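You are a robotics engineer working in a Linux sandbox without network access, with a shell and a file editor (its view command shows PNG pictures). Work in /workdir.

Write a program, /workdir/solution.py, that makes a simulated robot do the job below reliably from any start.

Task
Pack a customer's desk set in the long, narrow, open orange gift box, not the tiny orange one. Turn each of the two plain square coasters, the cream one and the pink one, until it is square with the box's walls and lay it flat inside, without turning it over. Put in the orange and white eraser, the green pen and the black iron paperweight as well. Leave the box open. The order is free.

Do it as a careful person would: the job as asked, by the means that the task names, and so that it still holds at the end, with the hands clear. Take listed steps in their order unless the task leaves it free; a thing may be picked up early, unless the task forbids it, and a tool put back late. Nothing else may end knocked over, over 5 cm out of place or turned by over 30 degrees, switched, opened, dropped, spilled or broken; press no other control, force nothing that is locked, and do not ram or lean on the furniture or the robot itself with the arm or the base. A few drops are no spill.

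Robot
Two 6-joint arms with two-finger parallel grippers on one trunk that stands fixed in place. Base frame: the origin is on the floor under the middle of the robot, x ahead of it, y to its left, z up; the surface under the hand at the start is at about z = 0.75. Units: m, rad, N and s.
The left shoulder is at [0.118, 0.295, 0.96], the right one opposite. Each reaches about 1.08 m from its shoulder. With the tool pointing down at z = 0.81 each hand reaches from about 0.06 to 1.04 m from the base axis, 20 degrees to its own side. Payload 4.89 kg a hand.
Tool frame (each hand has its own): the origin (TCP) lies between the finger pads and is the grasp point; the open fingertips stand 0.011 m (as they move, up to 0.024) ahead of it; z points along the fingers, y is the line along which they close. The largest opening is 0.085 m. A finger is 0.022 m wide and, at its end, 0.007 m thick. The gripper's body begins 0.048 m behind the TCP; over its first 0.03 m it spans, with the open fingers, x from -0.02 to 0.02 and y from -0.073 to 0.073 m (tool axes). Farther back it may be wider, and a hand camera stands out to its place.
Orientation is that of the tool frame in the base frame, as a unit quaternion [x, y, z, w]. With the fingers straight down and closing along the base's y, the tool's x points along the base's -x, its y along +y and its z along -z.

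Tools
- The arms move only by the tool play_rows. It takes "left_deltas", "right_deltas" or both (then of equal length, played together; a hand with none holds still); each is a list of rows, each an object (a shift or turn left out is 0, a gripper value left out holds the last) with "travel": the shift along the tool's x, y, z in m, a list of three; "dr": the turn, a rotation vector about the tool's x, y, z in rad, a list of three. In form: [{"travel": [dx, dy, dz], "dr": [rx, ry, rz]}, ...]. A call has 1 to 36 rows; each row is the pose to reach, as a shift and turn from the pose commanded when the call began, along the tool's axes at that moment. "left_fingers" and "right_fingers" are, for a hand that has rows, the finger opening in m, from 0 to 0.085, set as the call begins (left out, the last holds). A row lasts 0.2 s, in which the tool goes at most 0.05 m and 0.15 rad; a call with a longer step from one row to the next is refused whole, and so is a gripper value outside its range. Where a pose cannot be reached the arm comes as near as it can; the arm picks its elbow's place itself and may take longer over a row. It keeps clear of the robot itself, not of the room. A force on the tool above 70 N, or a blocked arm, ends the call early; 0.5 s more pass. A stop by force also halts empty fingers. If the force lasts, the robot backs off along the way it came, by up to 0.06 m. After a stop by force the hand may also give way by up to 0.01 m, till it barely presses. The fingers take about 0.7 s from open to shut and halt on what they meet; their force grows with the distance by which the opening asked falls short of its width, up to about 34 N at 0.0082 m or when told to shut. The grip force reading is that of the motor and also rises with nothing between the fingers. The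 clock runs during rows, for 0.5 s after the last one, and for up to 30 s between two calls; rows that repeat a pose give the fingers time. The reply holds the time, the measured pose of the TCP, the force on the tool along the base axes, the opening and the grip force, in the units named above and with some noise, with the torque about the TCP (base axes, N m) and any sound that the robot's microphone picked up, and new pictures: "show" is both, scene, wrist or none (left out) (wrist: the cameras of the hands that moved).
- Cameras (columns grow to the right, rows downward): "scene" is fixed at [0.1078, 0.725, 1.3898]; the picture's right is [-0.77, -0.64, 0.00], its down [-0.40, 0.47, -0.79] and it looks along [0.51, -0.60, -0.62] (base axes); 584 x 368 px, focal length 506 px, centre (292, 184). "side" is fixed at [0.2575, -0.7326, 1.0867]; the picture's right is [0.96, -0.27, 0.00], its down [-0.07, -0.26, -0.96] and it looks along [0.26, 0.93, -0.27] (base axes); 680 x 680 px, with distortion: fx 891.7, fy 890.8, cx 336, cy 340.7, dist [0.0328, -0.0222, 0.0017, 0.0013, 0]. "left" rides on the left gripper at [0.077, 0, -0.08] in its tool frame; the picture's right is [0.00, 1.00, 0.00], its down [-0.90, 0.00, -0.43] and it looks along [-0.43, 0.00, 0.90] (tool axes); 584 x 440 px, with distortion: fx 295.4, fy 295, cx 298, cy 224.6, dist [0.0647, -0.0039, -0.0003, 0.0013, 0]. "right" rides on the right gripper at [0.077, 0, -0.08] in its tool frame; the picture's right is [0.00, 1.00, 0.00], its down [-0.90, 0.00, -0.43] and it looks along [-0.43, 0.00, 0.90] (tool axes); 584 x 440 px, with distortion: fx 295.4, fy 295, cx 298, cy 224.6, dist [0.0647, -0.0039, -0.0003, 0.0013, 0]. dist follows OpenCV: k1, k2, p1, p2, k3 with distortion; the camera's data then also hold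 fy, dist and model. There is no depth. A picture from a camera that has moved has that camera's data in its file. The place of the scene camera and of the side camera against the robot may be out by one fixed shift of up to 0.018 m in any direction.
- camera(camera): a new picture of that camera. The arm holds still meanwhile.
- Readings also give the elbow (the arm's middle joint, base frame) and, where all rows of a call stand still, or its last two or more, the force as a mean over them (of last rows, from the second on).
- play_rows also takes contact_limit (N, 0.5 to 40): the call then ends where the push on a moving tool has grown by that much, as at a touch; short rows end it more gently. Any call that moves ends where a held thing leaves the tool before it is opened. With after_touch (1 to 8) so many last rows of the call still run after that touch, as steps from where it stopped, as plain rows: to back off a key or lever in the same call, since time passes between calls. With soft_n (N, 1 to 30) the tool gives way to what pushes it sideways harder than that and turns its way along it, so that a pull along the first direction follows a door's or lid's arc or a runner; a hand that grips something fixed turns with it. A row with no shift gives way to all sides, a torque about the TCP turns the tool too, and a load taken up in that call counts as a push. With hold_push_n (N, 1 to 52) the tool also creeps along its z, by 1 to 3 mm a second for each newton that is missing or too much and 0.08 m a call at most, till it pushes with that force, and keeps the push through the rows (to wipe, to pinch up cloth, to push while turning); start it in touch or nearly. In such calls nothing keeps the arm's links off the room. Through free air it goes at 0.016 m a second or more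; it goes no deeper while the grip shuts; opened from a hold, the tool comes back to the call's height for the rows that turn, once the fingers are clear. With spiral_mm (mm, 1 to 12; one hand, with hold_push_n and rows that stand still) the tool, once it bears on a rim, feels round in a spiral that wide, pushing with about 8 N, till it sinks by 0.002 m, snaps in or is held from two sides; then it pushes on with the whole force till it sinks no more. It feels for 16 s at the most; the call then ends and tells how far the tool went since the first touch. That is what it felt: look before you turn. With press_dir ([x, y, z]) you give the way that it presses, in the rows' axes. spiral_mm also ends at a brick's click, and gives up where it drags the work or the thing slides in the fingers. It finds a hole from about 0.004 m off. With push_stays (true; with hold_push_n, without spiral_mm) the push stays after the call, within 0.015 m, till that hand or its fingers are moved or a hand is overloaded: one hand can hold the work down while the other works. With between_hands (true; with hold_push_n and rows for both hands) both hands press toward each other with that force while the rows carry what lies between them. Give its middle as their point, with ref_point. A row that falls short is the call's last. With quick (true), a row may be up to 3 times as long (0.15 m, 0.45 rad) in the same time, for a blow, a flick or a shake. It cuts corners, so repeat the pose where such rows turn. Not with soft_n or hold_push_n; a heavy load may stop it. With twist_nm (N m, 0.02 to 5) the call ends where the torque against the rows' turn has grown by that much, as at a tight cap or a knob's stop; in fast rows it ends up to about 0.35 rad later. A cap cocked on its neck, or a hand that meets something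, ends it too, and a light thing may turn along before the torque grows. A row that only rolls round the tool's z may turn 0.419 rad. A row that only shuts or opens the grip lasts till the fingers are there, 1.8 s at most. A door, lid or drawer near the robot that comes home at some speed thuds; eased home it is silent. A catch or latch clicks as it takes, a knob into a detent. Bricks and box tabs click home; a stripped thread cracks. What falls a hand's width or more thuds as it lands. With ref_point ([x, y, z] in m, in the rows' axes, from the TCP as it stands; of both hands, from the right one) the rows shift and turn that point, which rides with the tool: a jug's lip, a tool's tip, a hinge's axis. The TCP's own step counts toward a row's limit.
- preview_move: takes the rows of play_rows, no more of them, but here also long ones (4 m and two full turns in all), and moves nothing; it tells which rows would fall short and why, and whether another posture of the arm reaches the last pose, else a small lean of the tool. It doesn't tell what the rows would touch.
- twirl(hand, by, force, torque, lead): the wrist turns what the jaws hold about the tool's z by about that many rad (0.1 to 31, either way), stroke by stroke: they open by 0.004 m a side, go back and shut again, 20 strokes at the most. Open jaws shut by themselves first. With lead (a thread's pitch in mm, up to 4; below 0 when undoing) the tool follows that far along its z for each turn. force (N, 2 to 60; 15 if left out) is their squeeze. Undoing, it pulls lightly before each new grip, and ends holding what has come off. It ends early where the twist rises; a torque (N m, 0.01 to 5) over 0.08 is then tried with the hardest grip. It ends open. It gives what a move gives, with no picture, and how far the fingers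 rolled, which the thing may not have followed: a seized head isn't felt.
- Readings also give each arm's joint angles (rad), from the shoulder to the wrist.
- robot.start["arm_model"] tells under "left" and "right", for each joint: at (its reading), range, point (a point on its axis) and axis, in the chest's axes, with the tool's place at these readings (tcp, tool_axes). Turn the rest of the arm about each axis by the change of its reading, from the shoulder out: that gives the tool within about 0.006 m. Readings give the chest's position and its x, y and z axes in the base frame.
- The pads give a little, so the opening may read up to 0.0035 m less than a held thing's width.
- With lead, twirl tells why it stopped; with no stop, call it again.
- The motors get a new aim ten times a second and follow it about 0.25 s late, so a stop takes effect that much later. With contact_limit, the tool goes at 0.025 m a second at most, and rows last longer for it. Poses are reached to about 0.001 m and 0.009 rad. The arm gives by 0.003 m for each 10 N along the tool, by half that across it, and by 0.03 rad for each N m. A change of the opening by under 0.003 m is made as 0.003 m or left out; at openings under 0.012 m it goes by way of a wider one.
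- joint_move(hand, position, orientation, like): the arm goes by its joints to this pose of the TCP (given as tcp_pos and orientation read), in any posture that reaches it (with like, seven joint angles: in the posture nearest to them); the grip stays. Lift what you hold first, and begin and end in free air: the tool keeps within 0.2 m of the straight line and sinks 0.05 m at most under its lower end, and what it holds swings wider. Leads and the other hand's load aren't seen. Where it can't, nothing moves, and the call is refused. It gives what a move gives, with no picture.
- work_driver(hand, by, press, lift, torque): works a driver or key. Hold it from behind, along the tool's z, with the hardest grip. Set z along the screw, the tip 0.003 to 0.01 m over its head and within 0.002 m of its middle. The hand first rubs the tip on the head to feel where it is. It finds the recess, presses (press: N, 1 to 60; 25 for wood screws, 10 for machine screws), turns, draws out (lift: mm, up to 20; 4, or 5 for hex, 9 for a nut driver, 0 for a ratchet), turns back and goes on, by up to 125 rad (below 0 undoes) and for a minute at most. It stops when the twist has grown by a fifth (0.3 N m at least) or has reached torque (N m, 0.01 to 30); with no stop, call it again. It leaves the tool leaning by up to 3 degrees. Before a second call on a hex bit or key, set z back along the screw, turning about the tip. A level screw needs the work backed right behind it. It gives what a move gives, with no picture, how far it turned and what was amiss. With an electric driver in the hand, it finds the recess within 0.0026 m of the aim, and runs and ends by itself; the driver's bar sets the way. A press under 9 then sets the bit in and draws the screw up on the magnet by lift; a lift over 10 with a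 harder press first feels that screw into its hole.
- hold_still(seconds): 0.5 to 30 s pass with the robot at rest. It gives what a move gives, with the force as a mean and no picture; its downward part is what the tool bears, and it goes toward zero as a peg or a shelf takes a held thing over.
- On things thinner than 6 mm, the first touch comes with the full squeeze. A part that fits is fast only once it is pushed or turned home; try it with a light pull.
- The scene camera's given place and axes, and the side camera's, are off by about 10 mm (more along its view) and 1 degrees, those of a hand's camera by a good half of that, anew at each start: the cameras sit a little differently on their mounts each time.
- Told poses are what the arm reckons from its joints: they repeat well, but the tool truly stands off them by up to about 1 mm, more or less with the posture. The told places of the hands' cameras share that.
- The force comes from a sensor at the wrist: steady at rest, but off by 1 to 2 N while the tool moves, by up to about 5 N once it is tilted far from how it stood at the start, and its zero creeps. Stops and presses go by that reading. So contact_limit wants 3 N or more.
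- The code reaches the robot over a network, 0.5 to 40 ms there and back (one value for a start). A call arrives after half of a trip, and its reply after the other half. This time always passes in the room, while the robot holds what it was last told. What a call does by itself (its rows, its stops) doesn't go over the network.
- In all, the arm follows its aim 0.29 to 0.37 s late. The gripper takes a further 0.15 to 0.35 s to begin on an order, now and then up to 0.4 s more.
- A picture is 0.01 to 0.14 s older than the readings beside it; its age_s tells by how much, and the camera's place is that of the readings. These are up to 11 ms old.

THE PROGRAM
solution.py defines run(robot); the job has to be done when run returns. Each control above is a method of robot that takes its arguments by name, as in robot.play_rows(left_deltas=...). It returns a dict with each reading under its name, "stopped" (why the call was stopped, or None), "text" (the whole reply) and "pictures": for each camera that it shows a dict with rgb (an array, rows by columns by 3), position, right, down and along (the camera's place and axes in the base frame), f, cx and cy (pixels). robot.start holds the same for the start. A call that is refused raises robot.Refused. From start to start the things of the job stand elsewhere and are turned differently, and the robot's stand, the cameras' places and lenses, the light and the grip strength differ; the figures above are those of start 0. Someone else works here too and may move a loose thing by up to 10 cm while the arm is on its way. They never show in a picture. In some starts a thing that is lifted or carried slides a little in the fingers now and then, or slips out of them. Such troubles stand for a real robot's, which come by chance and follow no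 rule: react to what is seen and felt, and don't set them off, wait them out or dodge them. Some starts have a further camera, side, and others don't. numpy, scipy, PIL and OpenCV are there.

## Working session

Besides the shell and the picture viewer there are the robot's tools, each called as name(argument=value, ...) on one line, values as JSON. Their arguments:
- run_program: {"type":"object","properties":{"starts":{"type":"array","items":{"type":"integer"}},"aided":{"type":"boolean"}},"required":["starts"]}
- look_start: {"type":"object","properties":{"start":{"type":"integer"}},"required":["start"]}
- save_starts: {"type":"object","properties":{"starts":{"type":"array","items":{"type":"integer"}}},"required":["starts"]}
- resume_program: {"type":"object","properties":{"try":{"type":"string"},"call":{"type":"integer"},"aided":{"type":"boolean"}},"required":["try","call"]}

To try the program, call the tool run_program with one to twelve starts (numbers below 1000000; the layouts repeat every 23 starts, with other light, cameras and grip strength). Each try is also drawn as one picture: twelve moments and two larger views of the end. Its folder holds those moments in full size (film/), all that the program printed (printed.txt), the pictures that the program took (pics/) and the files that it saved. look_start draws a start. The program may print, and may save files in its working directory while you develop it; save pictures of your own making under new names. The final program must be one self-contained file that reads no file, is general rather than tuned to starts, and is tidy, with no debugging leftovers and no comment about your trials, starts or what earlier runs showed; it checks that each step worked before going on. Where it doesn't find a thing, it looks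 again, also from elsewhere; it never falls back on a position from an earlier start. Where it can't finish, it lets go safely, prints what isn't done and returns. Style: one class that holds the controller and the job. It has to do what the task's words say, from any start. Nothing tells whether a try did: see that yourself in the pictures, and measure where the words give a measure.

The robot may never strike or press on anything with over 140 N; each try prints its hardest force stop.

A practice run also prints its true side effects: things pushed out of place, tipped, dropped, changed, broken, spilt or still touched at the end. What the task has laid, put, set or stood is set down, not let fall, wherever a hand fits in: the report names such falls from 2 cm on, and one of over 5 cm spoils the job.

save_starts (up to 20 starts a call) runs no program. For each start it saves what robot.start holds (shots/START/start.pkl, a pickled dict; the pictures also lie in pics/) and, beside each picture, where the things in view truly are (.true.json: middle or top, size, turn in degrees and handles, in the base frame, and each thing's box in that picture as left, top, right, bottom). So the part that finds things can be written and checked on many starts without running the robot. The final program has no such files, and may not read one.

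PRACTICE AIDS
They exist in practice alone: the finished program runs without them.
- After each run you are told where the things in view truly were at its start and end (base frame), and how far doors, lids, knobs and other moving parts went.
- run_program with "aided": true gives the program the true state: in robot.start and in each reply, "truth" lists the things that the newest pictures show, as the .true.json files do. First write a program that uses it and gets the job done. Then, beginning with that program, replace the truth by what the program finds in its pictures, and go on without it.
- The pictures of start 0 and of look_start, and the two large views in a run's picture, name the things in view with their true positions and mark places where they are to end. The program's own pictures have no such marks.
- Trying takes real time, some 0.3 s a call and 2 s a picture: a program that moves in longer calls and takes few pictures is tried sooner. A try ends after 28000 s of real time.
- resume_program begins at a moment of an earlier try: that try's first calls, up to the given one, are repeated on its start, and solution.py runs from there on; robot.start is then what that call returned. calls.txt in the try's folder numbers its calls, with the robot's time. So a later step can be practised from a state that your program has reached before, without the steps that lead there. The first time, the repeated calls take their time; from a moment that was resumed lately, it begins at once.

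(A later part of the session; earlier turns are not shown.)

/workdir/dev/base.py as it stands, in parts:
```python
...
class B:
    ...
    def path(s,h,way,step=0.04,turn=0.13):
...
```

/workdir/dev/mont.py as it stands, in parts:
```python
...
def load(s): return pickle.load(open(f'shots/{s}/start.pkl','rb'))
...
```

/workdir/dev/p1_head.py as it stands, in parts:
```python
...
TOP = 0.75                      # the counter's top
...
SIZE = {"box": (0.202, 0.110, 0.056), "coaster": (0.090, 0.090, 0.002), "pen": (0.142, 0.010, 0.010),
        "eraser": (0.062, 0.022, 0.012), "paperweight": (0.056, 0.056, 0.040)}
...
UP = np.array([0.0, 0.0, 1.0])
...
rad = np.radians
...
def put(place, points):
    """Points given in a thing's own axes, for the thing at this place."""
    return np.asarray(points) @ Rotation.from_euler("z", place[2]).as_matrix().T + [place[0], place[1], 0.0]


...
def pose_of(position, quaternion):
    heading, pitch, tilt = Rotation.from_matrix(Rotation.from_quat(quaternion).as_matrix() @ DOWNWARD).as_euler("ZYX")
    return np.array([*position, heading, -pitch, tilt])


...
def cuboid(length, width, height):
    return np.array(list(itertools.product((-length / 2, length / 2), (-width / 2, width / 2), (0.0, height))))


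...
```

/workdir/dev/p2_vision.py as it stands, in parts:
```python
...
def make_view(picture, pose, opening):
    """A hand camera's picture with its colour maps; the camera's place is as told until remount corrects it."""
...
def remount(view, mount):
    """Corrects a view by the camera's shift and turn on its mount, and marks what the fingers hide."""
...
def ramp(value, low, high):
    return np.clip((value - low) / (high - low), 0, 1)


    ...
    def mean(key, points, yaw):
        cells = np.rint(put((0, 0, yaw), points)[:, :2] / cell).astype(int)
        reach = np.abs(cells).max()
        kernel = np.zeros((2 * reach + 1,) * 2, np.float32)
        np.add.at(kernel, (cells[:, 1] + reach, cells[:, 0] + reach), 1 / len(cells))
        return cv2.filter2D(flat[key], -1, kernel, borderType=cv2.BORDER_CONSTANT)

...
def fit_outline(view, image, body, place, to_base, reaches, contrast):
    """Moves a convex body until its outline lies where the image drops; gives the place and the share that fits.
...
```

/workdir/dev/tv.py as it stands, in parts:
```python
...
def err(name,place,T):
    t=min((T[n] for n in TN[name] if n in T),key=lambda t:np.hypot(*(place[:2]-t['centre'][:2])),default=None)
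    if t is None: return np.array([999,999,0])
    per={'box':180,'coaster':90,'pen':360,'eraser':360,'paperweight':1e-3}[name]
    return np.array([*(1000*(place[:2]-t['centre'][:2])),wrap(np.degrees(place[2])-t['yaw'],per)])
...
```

```bash
cd /workdir; cat dev/p2_vision.py
```

```text
# ---------------------------------------------------------------- cameras

def make_view(picture, pose, opening):
    """A hand camera's picture with its colour maps; the camera's place is as told until remount corrects it."""
    log = np.log(cv2.GaussianBlur(picture["rgb"].astype(np.float32), (0, 0), 0.7) + 8)
    lens = np.array([[picture["f"], 0, picture["cx"]], [0, picture.get("fy", picture["f"]), picture["cy"]], [0, 0, 1]])
    told = Rotation.from_matrix(np.column_stack([picture["right"], picture["down"], picture["along"]])).as_matrix()
    view = SimpleNamespace(rgb=picture["rgb"], lens=lens, dist=np.array(picture.get("dist", np.zeros(5)), float),
                           told=(np.array(picture["position"]), told), pose=pose, opening=opening,
                           red=log[..., 0] - log[..., 1], warm=log[..., 0] - log[..., 2], light=log[..., :2].max(2))
    return remount(view, np.zeros(6))


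def remount(view, mount):
    """Corrects a view by the camera's shift and turn on its mount, and marks what the fingers hide."""
    view.eye = view.told[0] + view.told[1] @ mount[:3]
    view.axes = view.told[1] @ Rotation.from_rotvec(mount[3:]).as_matrix()
    view.clear = np.ones(view.rgb.shape[:2], np.float32)
    half, tip = view.opening / 2, fingertip(view.opening)
    pad = ((-0.014, 0.014), (half - 0.003, half + 0.014), (tip - 0.042, tip + 0.003))
    links = ((-0.023, 0.023), (half - 0.003, half + 0.04), (-0.055, tip - 0.036))
    palm = ((-0.023, 0.023), (0.0, 0.07), (-0.058, -0.036))
    for part, side in itertools.product((pad, links, palm), (1, -1)):
        corners = (np.array(list(itertools.product(*part))) * [1, side, 1]) @ axes(view.pose).T + view.pose[:3]
        cv2.fillConvexPoly(view.clear, cv2.convexHull(project(view, corners).astype(np.int32)), 0)
    return view


def project(view, points):
    seen = (points - view.eye) @ view.axes
    x, y = (seen[..., k] / np.maximum(seen[..., 2], 1e-3) for k in (0, 1))
    r2 = np.minimum(x * x + y * y, 3.0)
    k1, k2, p1, p2, k3 = view.dist
    gain = 1 + r2 * (k1 + r2 * (k2 + r2 * k3))
    bent = np.stack([x * gain + 2 * p1 * x * y + p2 * (r2 + 2 * x * x),
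                     y * gain + 2 * p2 * x * y + p1 * (r2 + 2 * y * y)], -1)
    return bent * view.lens[[0, 1], [0, 1]] + view.lens[:2, 2]


def sample(image, pixels):
    return cv2.remap(image, pixels.astype(np.float32), None, cv2.INTER_LINEAR, borderMode=cv2.BORDER_CONSTANT)


def grid(area, z, cell):
    """Points on a level plane; area is (x from, x to, y from, y to), x grows by column and y by row."""
    x, y = np.meshgrid(np.arange(area[0], area[1], cell), np.arange(area[2], area[3], cell))
    return np.dstack([x, y, np.full_like(x, z)])


def around(place, reach):
    return place[0] - reach, place[0] + reach, place[1] - reach, place[1] + reach


def ramp(value, low, high):
    return np.clip((value - low) / (high - low), 0, 1)


def calibrate(views, area):
    """The shift and turn of a camera on its mount under which the views agree, and how many matches back it."""
    sift = cv2.SIFT_create(contrastThreshold=0.02, enable_precise_upscale=True)
    height, cell, mount = TOP + 0.005, 0.001, np.zeros(6)
    plane = grid(area, height, cell)

    def features(view):
        pixels = project(remount(view, mount), plane)
        grey = sample(view.rgb, pixels)[..., 1:].mean(2).astype(np.uint8)
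        usable = cv2.erode((sample(view.clear, pixels) > 0.99).astype(np.uint8), np.ones((15, 15)))
        keys = {key.pt: key for key in sift.detect(grey, usable) if key.size < 25}
        keys = sorted(keys.values(), key=lambda key: -key.response)[:1200]
        if len(keys) < 10:
            return None
        for key in keys:
            key.angle = 0
        keys, looks = sift.compute(grey, keys)
        points = plane[0, 0] + np.array([[*key.pt, 0] for key in keys]) * cell
        return SimpleNamespace(told=view.told, points=points, looks=looks, rays=(points - view.eye) @ view.axes)

    def matched(a, b, gate):
        unlike = (a.looks ** 2).sum(1)[:, None] + (b.looks ** 2).sum(1) - 2 * a.looks @ b.looks.T
        unlike[np.linalg.norm(a.points[:, None] - b.points, axis=2) > gate] = 600 ** 2
        best, rows = np.argsort(unlike, 1)[:, :2], np.arange(len(unlike))
        first, second = unlike[rows, best[:, 0]], unlike[rows, best[:, 1]]
        good = (first < 0.5 * second) & (first < 250 ** 2) & (unlike.argmin(0)[best[:, 0]] == rows)
        return (a.told, a.rays[good]), (b.told, b.rays[best[good, 0]])

    def misses(guess, pairs):
        """By how much the two rays of each match pass each other, in half millimetres."""
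        turn, result = Rotation.from_rotvec(guess[3:]).as_matrix(), [guess[:3] / 0.01, guess[3:] / 0.02]
        for pair in pairs:
            eyes = [told[0] + told[1] @ guess[:3] for told, _ in pair]
            rays = [rays @ (told[1] @ turn).T for told, rays in pair]
            across = np.cross(*rays)
            result.append(across @ (eyes[0] - eyes[1]) / np.linalg.norm(across, axis=1) / 0.0005)
        return np.concatenate(result)

    for gate in (0.04, 0.012):
        found = [item for item in map(features, views) if item]
        pairs = [matched(a, b, gate) for a, b in itertools.combinations(found, 2)]
        for softness in (6, 1):
            mount = least_squares(misses, mount, loss="cauchy", f_scale=softness, x_scale=0.01, args=(pairs,)).x
    return mount, int((np.abs(misses(mount, pairs)) < 2).sum())


# ---------------------------------------------------------------- finding things

def front_edge(views):
    """The counter's front edge as (x at y = 0, slope), from views taken above the counter; None if not seen."""
    points = []
    for view in views:
        plane = grid((0.3, view.eye[0] - 0.005, view.eye[1] - 0.25, view.eye[1] + 0.25), TOP, 0.001)[::5]
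        if plane.shape[1] < 30:
            continue
        pixels = project(view, plane)
        green = np.log(sample(view.rgb, pixels)[..., 1] + 8.0)
        seen = cv2.erode(sample(view.clear, pixels), np.ones((1, 15))) > 0.99
        rise = cv2.filter2D(green, -1, np.array([[-1, -1, -1, 0, 1, 1, 1]]) / 3) * seen
        for row, column in enumerate(rise.argmax(1)):
            if rise[row, column] > 0.25:
                points.append(plane[row, column, :2])
    if len(points) < 40:
        return None
    x, y = np.array(points).T
    lines = [(x0, slope) for x0 in np.arange(0.3, 0.7, 0.001) for slope in np.arange(-0.15, 0.151, 0.005)]
    x0, slope = max(lines, key=lambda line: (np.abs(x - line[0] - line[1] * y) < 0.002).sum())
    near = np.abs(x - x0 - slope * y) < 0.003
    return np.polyfit(y[near], x[near], 1)[::-1] if near.sum() >= 40 and np.ptp(y[near]) > 0.25 else None


def wood(view, edge):
    """The counter's warmth of colour and its lightness in this view."""
    pixels = project(view, grid((edge + 0.02, edge + 0.4, view.eye[1] - 0.35, view.eye[1] + 0.35), TOP, 0.006))
    red, warm, light = (sample(image, pixels) for image in (view.red, view.warm, view.light))
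    plain = (sample(view.clear, pixels) > 0.99) & (red > -0.02) & (red < 0.5) & (warm > 0.4) & (warm < 1.2)
    return (np.median(warm[plain]), np.median(light[plain])) if plain.sum() > 30 else (0.75, 5.2)


def colour_maps(view, edge):
    """For each pixel, from 0 to 1, how well it fits each colour of the things."""
    warm, light = wood(view, edge)
    blue = view.light - view.warm
    return {"pale": ramp(-view.warm, -warm - 0.5, 0.0) * (warm + 0.5),
            "white": ramp(warm - view.warm, 0.15, 0.3) * ramp(view.light, light - 1.0, light - 0.7),
            "orange": ramp(view.warm - warm, 0.4, 0.75) * ramp(-view.red, -1.1, -0.9),
            "scarlet": ramp(view.red, 0.45, 0.8),
            "green": ramp(-view.red, 0.1, 0.3),
            "dark": ramp(light - view.light, 0.5, 0.9) * ramp(-view.red, -0.6, -0.4),
            "busy": ramp(np.abs(cv2.GaussianBlur(blue, (0, 0), 1) - cv2.GaussianBlur(blue, (0, 0), 2.5)), 0.015, 0.06),
            "clear": view.clear}


def patch(along, across, round_=False):
    """Points that cover a rectangle, or the disc within it, in a thing's own axes."""
    points = grid((along[0], along[1] + 1e-6, across[0], across[1] + 1e-6), 0.0, 0.001).reshape(-1, 3)
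    return points[np.linalg.norm(points, axis=1) <= along[1]] if round_ else points


def frame(length, width, gap, band):
    """The four strips outside a rectangle, or inside it for a gap and band below zero."""
    ends, sides = (sorted([half + gap, half + gap + band]) for half in (length / 2, width / 2))
    end, side = patch(ends, (-0.4 * width, 0.4 * width)), patch((-0.42 * length, 0.42 * length), sides)
    return [end, side, -end, -side]


def coaster_score(mean):
    """A plain square that is paler than what lies round it; one side may touch something as pale."""
    inner, outer, face = frame(0.09, 0.09, -0.002, -0.003), frame(0.09, 0.09, 0.002, 0.003), patch(*[(-0.04, 0.04)] * 2)
    sides = np.sort([ramp(mean("pale", a) - mean("pale", b), 0.02, 0.3) for a, b in zip(inner, outer)], axis=0)
    sides = 0.15 * sides[0] + 0.65 * sides[1] + 0.1 * (sides[2] + sides[3])
    return sides * ramp(-mean("busy", face), -0.25, -0.08) * ramp(mean("clear", face), 0.85, 0.95)


def box_score(mean):
    """A scarlet rim of the box's size with no more scarlet outside."""
    inner, outer = frame(0.202, 0.11, -0.002, -0.006), frame(0.202, 0.11, 0.006, 0.012)
    return np.mean([mean("scarlet", a) - 0.7 * mean("scarlet", b) for a, b in zip(inner, outer)], axis=0)


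def pen_score(mean):
    """A thin green barrel with a black grip in line with it."""
    line, flank = (-0.002, 0.002), patch((-0.06, 0.05), (0.009, 0.013))
    barrel, grip = mean("green", patch((-0.06, 0.02), line)), mean("dark", patch((0.022, 0.053), line))
    flanks = np.vstack([flank, flank * [1, -1, 1]])
    return np.sqrt(np.maximum(barrel * grip, 0)) - mean("green", flanks) - 0.5 * mean("dark", flanks)


def eraser_score(mean):
    """An orange sleeve with a white end."""
    width, beside = (-0.009, 0.009), np.vstack(frame(0.062, 0.022, 0.007, 0.004))
    sleeve, end = mean("orange", patch((-0.028, 0.007), width)), mean("white", patch((0.011, 0.029), width))
    return np.sqrt(np.maximum(sleeve * end, 0)) - 0.6 * mean("orange", beside) - 0.4 * mean("white", beside)


def paperweight_score(mean):
    """A black disc."""
    ring = patch(*[(-0.041, 0.041)] * 2, round_=True)
    disc, ring = ring[np.linalg.norm(ring, axis=1) < 0.027], ring[np.linalg.norm(ring, axis=1) > 0.034]
    return mean("dark", disc) - mean("dark", ring) - 2 * (1 - mean("clear", disc))


# For each thing: its score, the height at which to look, its period in yaw, the yaw step and the cell size.
SEARCH = {"coaster": (coaster_score, 0.002, np.pi / 2, rad(5), 0.002),
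          "box": (box_score, 0.056, np.pi, rad(6), 0.004),
          "pen": (pen_score, 0.005, 2 * np.pi, rad(4), 0.002),
          "eraser": (eraser_score, 0.009, 2 * np.pi, rad(10), 0.002),
          "paperweight": (paperweight_score, 0.009, 2 * np.pi, 2 * np.pi, 0.002)}


def candidates(view, maps, name, area, base, count):
    """The best places for a thing that stands at the height base, each with its score."""
    score, height, period, step, cell = SEARCH[name]
    plane = grid(area, base + height, cell)
    pixels = project(view, plane)
    clear = sample(view.clear, pixels)
    flat = {key: sample(image, pixels) * clear for key, image in maps.items()}
    yaws = np.arange(0, period - 1e-6, step)

    def mean(key, points, yaw):
        cells = np.rint(put((0, 0, yaw), points)[:, :2] / cell).astype(int)
        reach = np.abs(cells).max()
        kernel = np.zeros((2 * reach + 1,) * 2, np.float32)
        np.add.at(kernel, (cells[:, 1] + reach, cells[:, 0] + reach), 1 / len(cells))
        return cv2.filter2D(flat[key], -1, kernel, borderType=cv2.BORDER_CONSTANT)

    scores = np.array([score(lambda key, points: mean(key, points, yaw)) for yaw in yaws])
    best, result = scores.max(0), []
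    for _ in range(count):
        row, column = np.unravel_index(best.argmax(), best.shape)
        if best[row, column] < 0.4:
            break
        result.append((np.array([*plane[row, column, :2], yaws[scores[:, row, column].argmax()]]), best[row, column]))
        best[np.linalg.norm(plane - plane[row, column], axis=2) < 0.04] = 0
    return result


def fit_outline(view, image, body, place, to_base, reaches, contrast):
    """Moves a convex body until its outline lies where the image drops; gives the place and the share that fits.

    to_base(place, points) takes points of the body to the base frame; reaches are the distances to search by turns.
    """
    place, swell, share = np.array(place, float), 0.0, 0.0
    for reach in reaches:
        corners = (to_base(place, body) - view.eye) @ view.axes
        ring = body[cv2.convexHull((corners[:, :2] / corners[:, 2:]).astype(np.float32), returnPoints=False)[:, 0]]
        points, ahead = [], []
        for a, b in zip(ring, np.roll(ring, -1, axis=0)):
            count = int(np.linalg.norm(b - a) / 0.003)
            points += [a + (b - a) * (k + 0.5) / count for k in range(count)]
            ahead += [(b - a) / np.linalg.norm(b - a) * 1e-4] * count
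        points = np.array(points)
        pixels = project(view, to_base(place, points))
        outward = (project(view, to_base(place, points + ahead)) - pixels) @ [[0, -1], [1, 0]]
        outward /= np.linalg.norm(outward, axis=1, keepdims=True)
        span = max(3.0, reach * view.lens[0, 0] / corners[:, 2].mean())
        offsets = np.arange(-span - 1.5, span + 1.6, 0.25)
        probes = pixels[:, None] + offsets[:, None] * outward[:, None]
        profile = sample(image, probes)
        drop, offsets = profile[:, :-12] - profile[:, 12:], offsets[6:-6]
        peak = (drop * np.exp(-0.5 * (offsets / span) ** 2)).argmax(1)
        strength = drop[np.arange(len(drop)), peak]
        weight = np.maximum(drop - 0.6 * strength[:, None], 0) * (np.abs(offsets - offsets[peak, None]) < 3) + 1e-9
        found = (weight * offsets).sum(1) / weight.sum(1)
        usable = (strength > contrast) & (sample(view.clear, probes).min(1) > 0.99)
        scale = np.array([0.001, 0.001, 0.02])
        slopes = [((project(view, to_base(place + nudge, points)) - pixels) * outward).sum(1) for nudge in np.diag(scale)]
        slopes, change = np.column_stack([*slopes, np.ones(len(points))]), np.array([0, 0, 0, swell])
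        for tolerance in np.geomspace(span, 0.6, 8):
            trust = usable / (1 + ((found - slopes @ change) / tolerance) ** 2) ** 2
            damping = np.diag([0.02, 0.02, 0.02, 0.1 * len(points)])
            change = np.linalg.solve(slopes.T * trust @ slopes + damping, slopes.T * trust @ found)
        place, swell = place + change[:3] * scale, change[3]
        share = np.mean(usable & (np.abs(found - slopes @ change) < 1.3))
    return place, share


def settle(view, maps, name, place, base):
    """A thing's exact place by its outline, and the share of the outline that was seen."""
    rim = np.array([0.028 * level(a) + z * UP for a in np.arange(0, 2 * np.pi, np.pi / 10) for z in (0.001, 0.012)])
    image, body, contrast = {"coaster": (-view.warm, cuboid(*SIZE["coaster"]), 0.06),
                             "box": (view.red, cuboid(*SIZE["box"]), 0.15),
                             "pen": (np.maximum(maps["green"], maps["dark"]), cuboid(0.116, 0.007, 0.008) - [0.004, 0, 0], 0.3),
                             "eraser": (np.maximum(maps["orange"], maps["white"]), cuboid(*SIZE["eraser"]), 0.3),
                             "paperweight": (maps["dark"], rim, 0.3)}[name]
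    reaches = (0.02, 0.01, 0.005, 0.003) if name == "box" else (0.006, 0.004, 0.003)
    return fit_outline(view, image, body, place, lambda at, points: put(at, points) + base * UP, reaches, contrast)


def find(view, edge, name, area, base=TOP):
    """The things of this name within the area, best first, as (place, quality from 0 to 1)."""
    maps, result = colour_maps(view, edge), []
    for place, score in candidates(view, maps, name, area, base, 4):
        place, share = settle(view, maps, name, place, base)
        if share > 0.5 and all(np.linalg.norm(place[:2] - other[:2]) > 0.02 for other, _ in result):
            result.append((place, score * share))
    return sorted(result, key=lambda item: -item[1])
```

```bash
cd /workdir; cat dev/kin.py; cat dev/base.py; cat dev/e2.py; cat dev/e3.py; cat dev/tv.py; cat dev/tb.py; cat dev/tile.py
```

```text
import numpy as np
Z=np.array([0,0,1.0]); M=np.diag([1,-1,1.0])
def ik(h,p,R,flip=False):
    p=np.array(p,float)
    if h=='left': p=M@p; R=M@R@M
    base=np.array([0.06,-0.42,0.96]); z=R[:,2]; w3=p-0.242*z-base
    d=np.hypot(*w3[:2])
    if d<0.135: return None
    q1=np.arctan2(w3[1],w3[0])-np.arcsin(0.134/d)
    r=np.array([np.cos(q1),np.sin(q1),0]); n=np.array([-r[1],r[0],0])
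    q6=np.arccos(np.clip(z@n,-1,1))*(-1 if flip else 1)
    m=(z-n*np.cos(q6))/np.sin(q6); l=np.cross(m,n)
    psi=np.arctan2(l@r,l[2]); w2=w3-0.1*l; a,b=w2@r,w2[2]
    c=(a*a+b*b-0.425**2-0.392**2)/(2*0.425*0.392)
    if abs(c)>1: return None
    q4=np.arccos(c); q2=np.arctan2(a,b)-np.arctan2(0.392*np.sin(q4),0.425+0.392*c)
    q5=(q2+q4-psi+np.pi/2+1.3)%(2*np.pi)-1.3
    q7=np.arctan2(R[:,0]@np.cross(z,-l),-R[:,0]@l)
    el=0.425*(np.sin(q2)*r+np.cos(q2)*Z); w1=w2-0.127*n
    caps=[(0.138*n,el+0.138*n,.05),(el+0.007*n,w1,.038),(w1-.02*n,w2,.04),(w2-.01*l,w3+.01*l,.04),(w3-.02*z,w3+.15*z,.04)]
    caps=[(a+base,b+base,c) for a,b,c in caps]
    if h=='left': caps=[(M@a,M@b,c) for a,b,c in caps]
    return np.array([q1,q2,0,q4,q5,q6,q7]),caps
def boxdist(P,lo,hi):
    d=np.maximum(lo-P,P-hi); return np.linalg.norm(np.maximum(d,0),axis=-1)+np.minimum(d.max(-1),0)
def clear(caps,lo,hi):
    t=np.linspace(0,1,12)[:,None]
    return min(boxdist(a+(b-a)*t,np.array(lo),np.array(hi)).min()-r for a,b,r in caps)
BEAM=([-.15,-.52,.735],[.15,.52,.7975])
import numpy as np, cv2, pickle, time
from scipy.spatial.transform import Rotation as Rot, Slerp
np.set_printoptions(precision=4, suppress=True, linewidth=160)
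def tool_frame(az, pitch, roll=0.0):
    """z points along azimuth az, pitch below level; roll 0: x is the underside (camera toward -az when vertical)"""
    z=np.array([np.cos(az)*np.cos(pitch),np.sin(az)*np.cos(pitch),-np.sin(pitch)])
    y=np.array([-np.sin(az),np.cos(az),0.0]); x=np.cross(y,z)
    return np.column_stack([x,y,z])@Rot.from_rotvec([0,0,roll]).as_matrix()
class B:
    def __init__(s,robot):
        s.r=robot; s.last=robot.start; s.cmd={h:s.pose(h) for h in('left','right')}; s.log=[]
    def pose(s,h): return np.array(s.last[h+'_tcp_pos']),Rot.from_quat(s.last[h+'_orientation']).as_matrix()
    def rel(s,h,p,R):
        p0,R0=s.cmd[h]
        return {'travel':(R0.T@(p-p0)).tolist(),'dr':Rot.from_matrix(R0.T@R).as_rotvec().tolist()}
    def path(s,h,way,step=0.04,turn=0.13):
        p0,R0=s.cmd[h]; out=[]
        for p,R in way:
            p=np.array(p,float); R=R0 if R is None else R
            rv=Rot.from_matrix(R0.T@R).as_rotvec()
            n=max(1,int(np.ceil(max(np.linalg.norm(p-p0)/step,np.linalg.norm(rv)/turn))))
            out+=[(p0+(p-p0)*k/n,R0@Rot.from_rotvec(rv*k/n).as_matrix()) for k in range(1,n+1)]
            p0,R0=p,R
        return out
    def go(s,h,way,step=0.04,turn=0.13,fingers=None,hold=0,**kw):
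        P=s.path(h,way,step,turn); P+=[P[-1]]*hold
        while P:
            n=len(P[:36])
            while n>1 and Rot.from_matrix(s.cmd[h][1].T@P[n-1][1]).magnitude()>2.8: n-=1
            a={h+'_deltas':[s.rel(h,*q) for q in P[:n]]}
            if fingers is not None: a[h+'_fingers']=fingers; fingers=None
            s.last=s.r.play_rows(**a,**kw); s.cmd[h]=P[n-1]; P=P[n:]
            if s.last['stopped'] or 'hold_push_n' in kw:
                s.cmd[h]=s.pose(h)
                if s.last['stopped']: break
        return s.last
    def grip(s,h,w): return s.go(h,[s.cmd[h]],fingers=w)
    def jm(s,h,p,R,like=None):
        kw={} if like is None else {'like':list(map(float,like))}
        s.last=s.r.joint_move(hand=h,position=list(map(float,p)),orientation=Rot.from_matrix(R).as_quat().tolist(),**kw); s.cmd[h]=(np.array(p,float),R)
    def pic(s,c):
        r=s.r.camera(camera=c); s.truth=r.get('truth'); return r['pictures'][c]
    def show(s,h,tag=''):
        L=s.last; print(tag,'t',L['t'],'p',L[h+'_tcp_pos'],'cmd',s.cmd[h][0],'F',L[h+'_ft_force'],'T',L[h+'_torque'],'w',L[h+'_width'],'g',L[h+'_grip_force'],'stop',L['stopped'])
def things(t):
    if isinstance(t,dict): t=t.get('things',t)
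    return {x['name']:x for x in t if 'centre' in x}
def tip(w): return 0.011+0.013*np.sqrt(max(0,1-(w/0.085)**2))
def run(robot):
    b=B(robot); T=things(robot.start['truth']); h='right'; H=np.pi/2
    f=open('log.txt','w')
    def see(tag,cam='side',n='cream pulp coaster'):
        b.pic(cam); t=things(b.truth).get(n); L=b.last
        print(tag,t and (t['centre'],t['yaw'],t['tilt']),L[h+'_tcp_pos'],L[h+'_ft_force'],L[h+'_width'],L[h+'_grip_force'],L['stopped'],file=f,flush=True)
    c=T['cream pulp coaster']; edge=0.455; box=T['small persimmon gift box']
    ya=np.radians((c['yaw']+45)%90-45); cp=np.array(c['centre']); off=0.015
    p=cp+off*np.array([np.cos(ya),np.sin(ya),0]); p[2]=0.785
    b.go(h,[(p+[0,0,0.05],tool_frame(ya,H)),(p,None)],fingers=0.05)
    b.go(h,[(p-[0,0,0.02],None)],step=0.003,contact_limit=3); z=b.cmd[h][0][2]
    b.go(h,[b.cmd[h]],hold=3,hold_push_n=6); see('press')
    g=np.array([edge+0.012,cp[1]-0.03,0.751])
    b.go(h,[([g[0]+off,g[1],b.cmd[h][0][2]],tool_frame(0,H))],step=0.008,hold=2,hold_push_n=6); see('drag')
    b.go(h,[(b.cmd[h][0]+[0,0,0.06],None)]); see('up',h)
    g=np.array(things(b.truth)['cream pulp coaster']['centre'])
    ph=np.radians(45); R=tool_frame(0,ph,H); w=0.036; d=0.02
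    print('cam side',R[:,0],file=f)
    up=np.array([np.sin(ph),0,np.cos(ph)]); zt=R[:,2]
    def tcp(near,w): return near+up*w/2+zt*(d-tip(w))
    near=np.array([g[0]-0.045,g[1],0.75]); far=near+[0.09,0,0]
    p=tcp(near-up*0.002,w)
    b.go(h,[(p+[-0.03,0,0.1],R),(p+[-0.03,0,0],R)],fingers=w); see('pre')
    b.go(h,[(p,R)],step=0.005,contact_limit=4); see('in')
    def nr(a): return far+0.09*np.array([-np.cos(a),0,np.sin(a)])
    end=nr(ph)-up*w/2
    a1=np.arcsin((end[2]-0.75)/0.09)
    b.go(h,[(tcp(nr(a),w),R) for a in np.linspace(0,a1,8)[1:]],step=0.01); see('lift')
    b.grip(h,0.0); see('shut')
    b.go(h,[(b.cmd[h][0]+[0,0,0.07],R)],step=0.02); see('raised'); b.pic(h)
    t=things(b.truth)['cream pulp coaster']; P,Rm=b.pose(h); inh=Rm.T@(np.array(t['centre'])-P); print('inhand',inh,file=f)
    az=np.radians((box['yaw']+45)%180-45); u=np.array([np.cos(az),np.sin(az),0]); bc=np.array(box['centre']); 
    R=tool_frame(az,ph,H); far=bc+u*0.090; far[2]=0.754
    p=far-R@(inh*[1,0,1]+[0,0,0.045])
    b.go(h,[([*b.cmd[h][0][:2],p[2]+0.075],None),(p+[0,0,0.075],R)],step=0.03); see('hover'); b.pic(h)
    b.go(h,[(p+[0,0,0.008],R)],step=0.01,contact_limit=4); b.go(h,[(p-[0,0,0.004],R)],step=0.002,contact_limit=3); see('down')
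    w=0.03; b.grip(h,w); see('open')
    way=[]
    for s in np.linspace(0,1,10)[1:]:
        a=np.radians(35+(6-35)*s); pp=np.radians(45+25*s); Rr=tool_frame(az,pp,H); dd=0.016-0.012*s
        n=far+0.09*(-np.cos(a)*u+np.sin(a)*np.array([0,0,1])); upv=np.sin(pp)*u+np.cos(pp)*np.array([0,0,1])
        way.append((n+upv*w/2+Rr[:,2]*(dd-tip(w)),Rr))
    b.go(h,way[:5],contact_limit=5); see('half')
    b.go(h,way[5:],contact_limit=5); see('low')
    b.go(h,[(b.cmd[h][0]-u*0.01,None)],contact_limit=5); see('back')
    b.go(h,[(b.cmd[h][0]+[0,0,0.12],tool_frame(az,H,H))]); see('end',h); print(things(b.truth)['small persimmon gift box'],file=f)
def run(robot):
    b=B(robot); H=np.pi/2; out=[]; T=things(robot.start['truth']); rad=np.radians
    def lean(az,fw,sd): return tool_frame(rad(az),H)@Rot.from_rotvec([rad(sd),-rad(fw),0]).as_matrix()
    def look(h,tag,tg,R,D):
        b.go(h,[(np.array([tg[0],tg[1],0.75])-R[:,2]*D,R)],hold=2,step=0.05,turn=0.149)
        p=b.pic(h); T.update(things(b.truth))
        out.append(dict(h=h,tag=tag,pic=p,pose=b.pose(h),w=b.last[h+'_width'],truth=b.truth,short=b.last['stopped']))
    D=tool_frame(0,H)
    b.go('right',[([0.45,-0.55,1.1],D)],step=0.05)
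    for a in [((0.62,0.40),0,0,0,0.36),((0.68,0.40),55,15,0,0.27),((0.68,0.40),-55,0,0,0.27),((0.70,0.30),0,25,0,0.30),((0.60,0.40),0,-15,20,0.27),((0.52,0.25),0,0,-15,0.33)]:
        look('left','cal',a[0],lean(*a[1:4]),a[4])
    for n in ['pen','eraser','iron paperweight']:
        c=T[n]['centre']; far=c[0]>0.68
        look('left',n,c,lean(-15,30 if far else 0,0),0.14)
    b.go('left',[(b.cmd['left'][0]+[-0.05,0,0.12],None),([0.45,0.62,1.1],D)],step=0.05)
    for a in [((0.55,-0.25),0,0,0,0.36),((0.55,0.0),0,0,0,0.36),((0.66,0.05),60,10,0,0.28),((0.66,0.0),-50,0,0,0.28),((0.70,0.05),0,25,0,0.30),((0.62,0.0),0,-10,-20,0.28)]:
        look('right','cal',a[0],lean(*a[1:4]),a[4])
    for n in ['cream pulp coaster','pink pulp coaster']:
        look('right',n,T[n]['centre'],D,0.13)
    look('right','box',T['small persimmon gift box']['centre'],lean(0,-10,0),0.26)
    pickle.dump((out,T),open('data.pkl','wb'))
import sys,pickle,time,os
exec(open('dev/p1_head.py').read()+open('dev/p2_vision.py').read())
np.set_printoptions(precision=4, suppress=True, linewidth=160)
TN={'box':['small persimmon gift box'],'coaster':['cream pulp coaster','pink pulp coaster'],'pen':['pen'],'eraser':['eraser'],'paperweight':['iron paperweight']}
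def err(name,place,T):
    t=min((T[n] for n in TN[name] if n in T),key=lambda t:np.hypot(*(place[:2]-t['centre'][:2])),default=None)
    if t is None: return np.array([999,999,0])
    per={'box':180,'coaster':90,'pen':360,'eraser':360,'paperweight':1e-3}[name]
    return np.array([*(1000*(place[:2]-t['centre'][:2])),wrap(np.degrees(place[2])-t['yaw'],per)])
if __name__=='__main__':
  for s in map(int,sys.argv[1:]):
    D,T=pickle.load(open(f'runs/005_start{s}/data.pkl','rb'))
    V=[make_view(d['pic'],pose_of(d['pose'][0],Rotation.from_matrix(d['pose'][1]).as_quat()),d['w']) for d in D]
    for h,y in (('left',(0.05,0.75)),('right',(-0.4,0.4))):
        t=time.time(); m,n=calibrate([v for v,d in zip(V,D) if d['h']==h and d['tag']=='cal'],(0.38,0.92,*y)); print(s,h,m[:3]*1000,np.degrees(m[3:]),n,'%.1fs'%(time.time()-t))
        for v,d in zip(V,D):
            if d['h']==h: remount(v,m)
        print('  edge',front_edge([v for v,d in zip(V,D) if d['h']==h and d['tag']=='cal']))
    e=front_edge([v for v,d in zip(V,D) if d['tag']=='cal'])[0]
    tt={}
    for i,(v,d) in enumerate(zip(V,D)):
        o=[]
        for n in TN:
            t=time.time(); F=find(v,e,n,(e-0.07,e+0.49,v.eye[1]-0.4,v.eye[1]+0.4)); tt[n]=time.time()-t
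            o+=['%s(%.1f,%.1f,%.1f q%.2f)'%(n[:3],*err(n,p,T),q) for p,q in F]
        print(' ',i,d['tag'][:5],*o)
    print(tt)
import sys; sys.path.insert(0,'dev')
from tv import *
MO=pickle.load(open('dev/mo.pkl','rb')); rows=[]
for s in (0,12,13,14):
    D,T=pickle.load(open(f'runs/005_start{s}/data.pkl','rb')); d=D[17]
    v=remount(make_view(d['pic'],pose_of(d['pose'][0],Rotation.from_matrix(d['pose'][1]).as_quat()),d['w']),MO[s,'right'])
    t=T['small persimmon gift box']; pl=(*t['centre'][:2],rad(t['yaw']))
    P=put(pl,grid((-.125,.125,-.08,.08),.806,.0005)); px=project(v,P)
    a=sample(v.rgb,px); b=cv2.applyColorMap((ramp(sample(v.red,px),0,1.5)*255).astype(np.uint8),cv2.COLORMAP_VIRIDIS)[...,::-1].copy()
    c=cv2.applyColorMap(sample(v.rgb,px)[...,1],cv2.COLORMAP_VIRIDIS)[...,::-1].copy()
    for im in(a,b,c):
        for x in(48,452): 
            for y in(50,270): cv2.drawMarker(im,(x,y),(0,255,255),0,14)
    rows.append(np.hstack([a,b,c])); print(own(pl,v.eye))
cv2.imwrite('dev/v.jpg',np.vstack(rows)[...,::-1])
import sys,glob,cv2,numpy as np
def tile(ims,cols,w,out):
    ims=[cv2.resize(i,(w,int(w*ims[0].shape[0]/ims[0].shape[1])),interpolation=cv2.INTER_AREA) for i in ims]
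    while len(ims)%cols: ims.append(np.zeros_like(ims[0]))
    cv2.imwrite(out,np.vstack([np.hstack(ims[i:i+cols]) for i in range(0,len(ims),cols)]),[1,88])
if __name__=='__main__':
    cols,w=int(sys.argv[1]),int(sys.argv[2]); ims=[]
    for f in sys.argv[3:]:
        i=cv2.imread(f); cv2.putText(i,f.split('/')[-1][:-4],(5,25),0,0.8,(0,255,0),2); ims.append(i)
    tile(ims,cols,w,'dev/v.jpg')
```

View /workdir/start0/pics/000_scene.png

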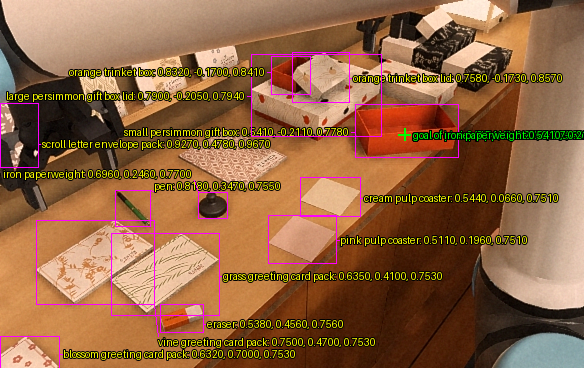

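```bash
cd /workdir; ls runs/005_start0/pics | head -30; python3 dev/tile.py 4 400 $(ls runs/005_start0/pics/*.png | grep -v 000_ | head -18) && python3 - <<'E'
import pickle
D,T=pickle.load(open('runs/005_start0/data.pkl','rb'))
for n,t in T.items(): print(n,{k:v for k,v in t.items() if k not in('name','box','boxes')})
E
```

```text
000_left.json
000_left.png
000_right.json
000_right.png
000_scene.json
000_scene.png
000_side.json
000_side.png
003_left.json
003_left.png
006_left.json
006_left.png
008_left.json
008_left.png
011_left.json
011_left.png
013_left.json
013_left.png
016_left.json
016_left.png
018_left.json
018_left.png
020_left.json
020_left.png
023_left.json
023_left.png
027_right.json
027_right.png
029_right.json
029_right.png
cream pulp coaster {'centre': [0.544, 0.066, 0.751], 'size': [0.09, 0.09, 0.002], 'yaw': -172.0, 'tilt': 0, 'foot_top_z': [0.75, 0.752]}
pink pulp coaster {'centre': [0.511, 0.196, 0.751], 'size': [0.09, 0.09, 0.002], 'yaw': 8.0, 'tilt': 0, 'foot_top_z': [0.75, 0.752]}
pen {'centre': [0.818, 0.347, 0.755], 'size': [0.142, 0.012, 0.01], 'yaw': -9.0, 'tilt': 0, 'foot_top_z': [0.75, 0.76]}
eraser {'centre': [0.538, 0.456, 0.756], 'size': [0.062, 0.022, 0.012], 'yaw': -115.0, 'tilt': 0, 'foot_top_z': [0.75, 0.762]}
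iron paperweight {'centre': [0.696, 0.246, 0.77], 'size': [0.056, 0.056, 0.04], 'yaw': -44.0, 'tilt': 0, 'foot_top_z': [0.75, 0.79]}
orange trinket box lid {'centre': [0.758, -0.173, 0.857], 'size': [0.11, 0.085, 0.034], 'yaw': -88.0, 'tilt': 29, 'foot_top_z': [0.821, 0.892]}
small persimmon gift box {'centre': [0.541, -0.211, 0.778], 'size': [0.202, 0.11, 0.056], 'yaw': -131.0, 'tilt': 0, 'foot_top_z': [0.75, 0.806]}
grass greeting card pack {'centre': [0.635, 0.41, 0.753], 'size': [0.15, 0.1, 0.007], 'yaw': -91.0, 'tilt': 0, 'foot_top_z': [0.75, 0.757]}
wave greeting card pack {'centre': [0.532, 0.66, 0.753], 'size': [0.125, 0.075, 0.007], 'yaw': -90.0, 'tilt': 0, 'foot_top_z': [0.75, 0.757]}
vine greeting card pack {'centre': [0.75, 0.47, 0.753], 'size': [0.16, 0.112, 0.007], 'yaw': -88.0, 'tilt': 0, 'foot_top_z': [0.75, 0.757]}
blossom greeting card pack {'centre': [0.632, 0.7, 0.753], 'size': [0.15, 0.105, 0.007], 'yaw': -87.0, 'tilt': 0, 'foot_top_z': [0.75, 0.757]}
scroll letter envelope pack {'centre': [0.927, 0.478, 0.967], 'size': [0.112, 0.162, 0.005], 'yaw': -90.0, 'tilt': 76, 'foot_top_z': [0.888, 1.046]}
large persimmon gift box lid {'centre': [0.79, -0.205, 0.794], 'size': [0.27, 0.205, 0.054], 'yaw': -89.0, 'tilt': 0, 'foot_top_z': [0.767, 0.821]}
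orange trinket box {'centre': [0.832, -0.17, 0.841], 'size': [0.102, 0.077, 0.04], 'yaw': -88.0, 'tilt': 0, 'foot_top_z': [0.821, 0.861]}
grass letter envelope pack {'centre': [0.929, 0.638, 0.967], 'size': [0.112, 0.162, 0.005], 'yaw': -90.0, 'tilt': 77, 'foot_top_z': [0.888, 1.047]}
small black vine gift box lid {'centre': [0.558, -0.64, 0.787], 'size': [0.2, 0.112, 0.044], 'yaw': -92.0, 'tilt': 0, 'foot_top_z': [0.765, 0.809]}
black trinket box lid {'centre': [0.687, -0.632, 0.861], 'size': [0.11, 0.085, 0.036], 'yaw': -89.0, 'tilt': 32, 'foot_top_z': [0.823, 0.898]}
lozenge letter envelope pack {'centre': [0.927, 0.317, 0.967], 'size': [0.112, 0.162, 0.005], 'yaw': -90.0, 'tilt': 75, 'foot_top_z': [0.888, 1.046]}
small black vine gift box {'centre': [0.558, -0.64, 0.778], 'size': [0.192, 0.104, 0.056], 'yaw': -92.0, 'tilt': 0, 'foot_top_z': [0.75, 0.806]}
small persimmon gift box lid {'centre': [0.65, -0.43, 0.772], 'size': [0.21, 0.118, 0.044], 'yaw': 0.0, 'tilt': 0, 'foot_top_z': [0.75, 0.794]}
fern letter envelope pack {'centre': [0.929, 0.161, 0.967], 'size': [0.112, 0.162, 0.005], 'yaw': -90.0, 'tilt': 77, 'foot_top_z': [0.888, 1.047]}
lozenge greeting card pack {'centre': [0.79, 0.1, 0.753], 'size': [0.15, 0.19, 0.007], 'yaw': -89.0, 'tilt': 0, 'foot_top_z': [0.75, 0.757]}
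large black vine gift box lid {'centre': [0.725, -0.66, 0.795], 'size': [0.25, 0.19, 0.056], 'yaw': -89.0, 'tilt': 0, 'foot_top_z': [0.767, 0.823]}
black trinket box {'centre': [0.77, -0.63, 0.845], 'size': [0.102, 0.077, 0.044], 'yaw': -89.0, 'tilt': 0, 'foot_top_z': [0.823, 0.867]}
large persimmon gift box {'centre': [0.79, -0.205, 0.784], 'size': [0.262, 0.197, 0.068], 'yaw': -89.0, 'tilt': 0, 'foot_top_z': [0.75, 0.818]}
blossom letter envelope pack {'centre': [0.927, 0.009, 0.967], 'size': [0.112, 0.162, 0.005], 'yaw': -90.0, 'tilt': 75, 'foot_top_z': [0.888, 1.046]}
```

View /workdir/dev/v.jpg

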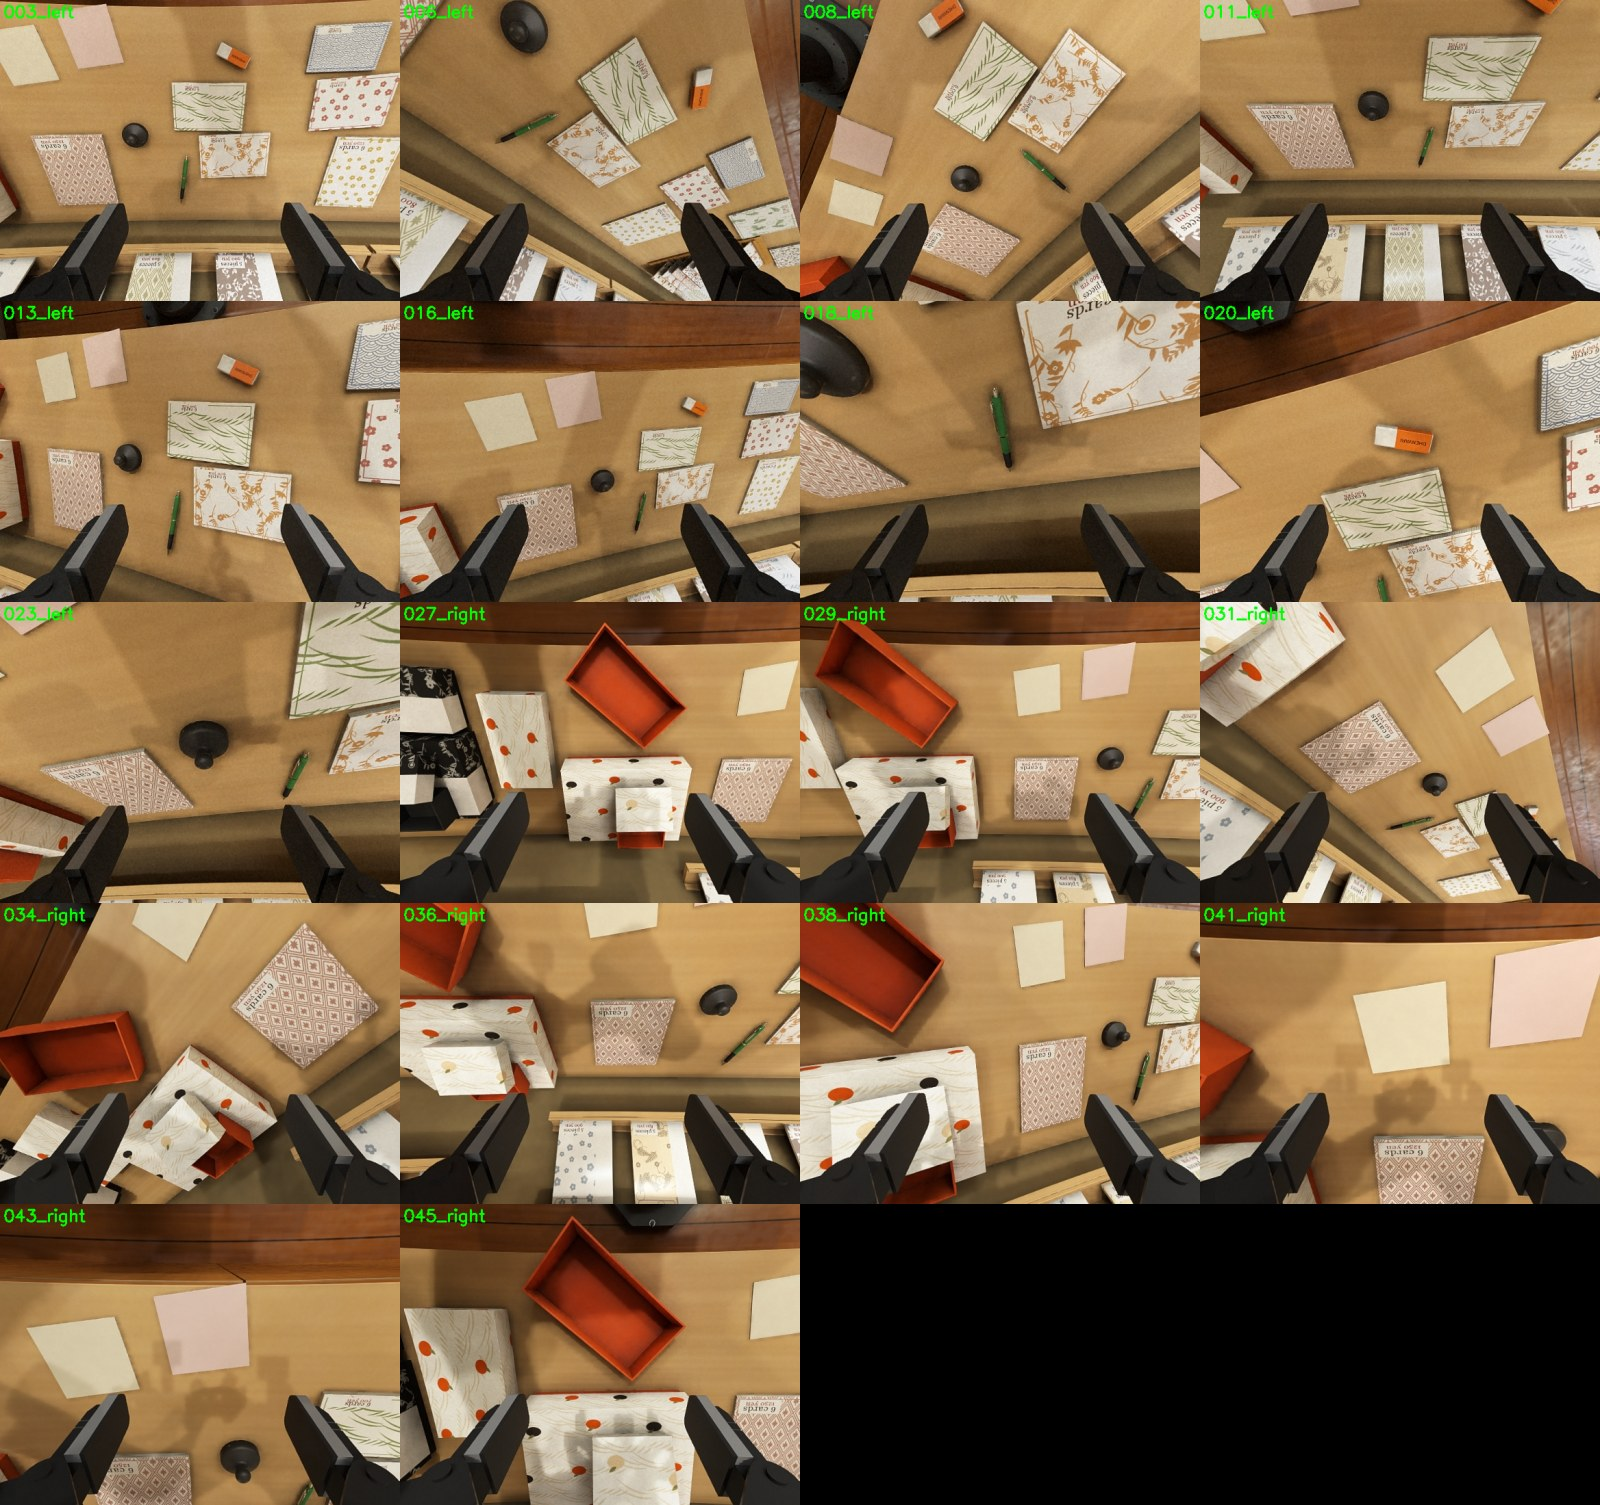

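```bash
cd /workdir; cat > dev/tb2.py <<'E'
import sys; sys.path.insert(0,'dev')
from tv import *
src=open('dev/p2_vision.py').read()
MO=pickle.load(open('dev/mo.pkl','rb'))
def feats(v):
    f=cv2.GaussianBlur(v.rgb.astype(np.float32),(0,0),0.7); R,G,B=f[...,0],f[...,1],f[...,2]
    return {'red':v.red,'R-G':(R-G)/150,'R-1.4G':(R-1.4*G)/200,'scar':ramp(v.red,0.3,0.8),'G/R':-G/(R+8),'R-2G':(R-2*G)/250}
for damp in ('0.1','0.002'):
  exec(src.replace('0.1 * len(points)',damp+' * len(points)'))
  res={}
  for s in (0,12,13,14):
    D,T=pickle.load(open(f'runs/005_start{s}/data.pkl','rb'))
    t=T['small persimmon gift box']; pl=np.array([*t['centre'][:2],rad(t['yaw'])])
    for i in (9,10,12,17):
        d=D[i]; v=remount(make_view(d['pic'],pose_of(d['pose'][0],Rotation.from_matrix(d['pose'][1]).as_quat()),d['w']),MO[s,'right'])
        for k,im in feats(v).items():
            p,sh=fit_outline(v,im,cuboid(*SIZE['box']),pl+[.003,-.002,.02],lambda a,q:put(a,q)+TOP*UP,(0.01,0.005,0.003),0.1)
            res.setdefault(k,[]).append((s,i,*err('box',p,T),sh))
  for k,r in res.items():
    r=np.array(r); g=r[r[:,5]>0.5]
    print(damp,k,len(g),'rms',np.sqrt((g[:,2:5]**2).mean(0)).round(2),'top',' '.join('(%.1f %.1f %.1f %.2f)'%tuple(x[2:]) for x in r if x[1]==17))
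E
python3 dev/tb2.py
```

```text
0.1 red 13 rms [1.67 1.13 0.45] top (1.5 -1.4 0.5 0.94) (1.1 -1.0 -0.3 0.83) (1.3 -1.7 0.0 0.86) (2.5 0.0 -0.6 0.75)
0.1 R-G 14 rms [0.64 0.56 0.21] top (0.2 0.7 0.4 1.00) (0.3 0.2 -0.0 1.00) (0.0 -0.1 -0.0 1.00) (0.8 -0.3 0.1 0.96)
0.1 R-1.4G 14 rms [0.57 0.45 0.21] top (0.2 0.6 0.4 1.00) (0.3 0.1 -0.0 1.00) (0.1 -0.2 -0.0 1.00) (0.8 -0.3 0.1 0.81)
0.1 scar 13 rms [0.85 0.84 0.36] top (0.5 -0.0 0.4 0.91) (0.3 -0.6 -0.1 0.88) (0.5 -0.9 -0.2 0.98) (-0.0 -0.8 -0.3 0.67)
0.1 G/R 13 rms [1.33 1.16 0.51] top (1.9 -1.0 0.6 0.87) (1.1 -0.9 -0.2 0.77) (0.9 -1.4 -0.2 0.78) (0.9 -0.5 0.1 0.69)
0.1 R-2G 13 rms [0.44 0.51 0.29] top (0.5 0.1 0.7 0.76) (0.3 -0.1 -0.0 0.97) (0.0 -0.3 -0.1 0.81) (0.9 -0.3 0.1 0.81)
0.002 red 14 rms [1.88 1.44 0.35] top (1.6 -1.3 0.5 0.94) (1.0 -1.2 -0.2 0.87) (1.7 -1.1 0.1 0.78) (1.7 -0.8 0.5 0.64)
0.002 R-G 14 rms [0.67 0.64 0.22] top (0.2 0.7 0.4 1.00) (0.3 0.2 -0.0 1.00) (0.0 -0.1 -0.0 1.00) (0.8 -0.3 0.1 0.95)
0.002 R-1.4G 14 rms [0.72 0.68 0.22] top (0.2 0.6 0.4 1.00) (0.3 0.1 -0.0 1.00) (0.1 -0.2 -0.0 1.00) (0.8 -0.3 0.1 0.81)
0.002 scar 14 rms [1.2  1.02 0.32] top (0.4 -0.2 0.3 0.95) (0.5 -0.7 -0.2 0.95) (0.8 -0.9 -0.1 0.96) (-0.1 -0.7 -0.3 0.69)
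0.002 G/R 14 rms [1.69 1.49 0.43] top (1.9 -1.0 0.6 0.87) (1.1 -0.9 -0.2 0.74) (1.4 -1.3 -0.0 0.86) (0.2 -0.6 0.1 0.70)
0.002 R-2G 14 rms [0.91 0.93 0.27] top (0.4 0.1 0.7 0.74) (0.3 -0.1 -0.0 0.96) (0.1 -0.3 -0.0 0.83) (0.8 -0.4 0.2 0.80)
```

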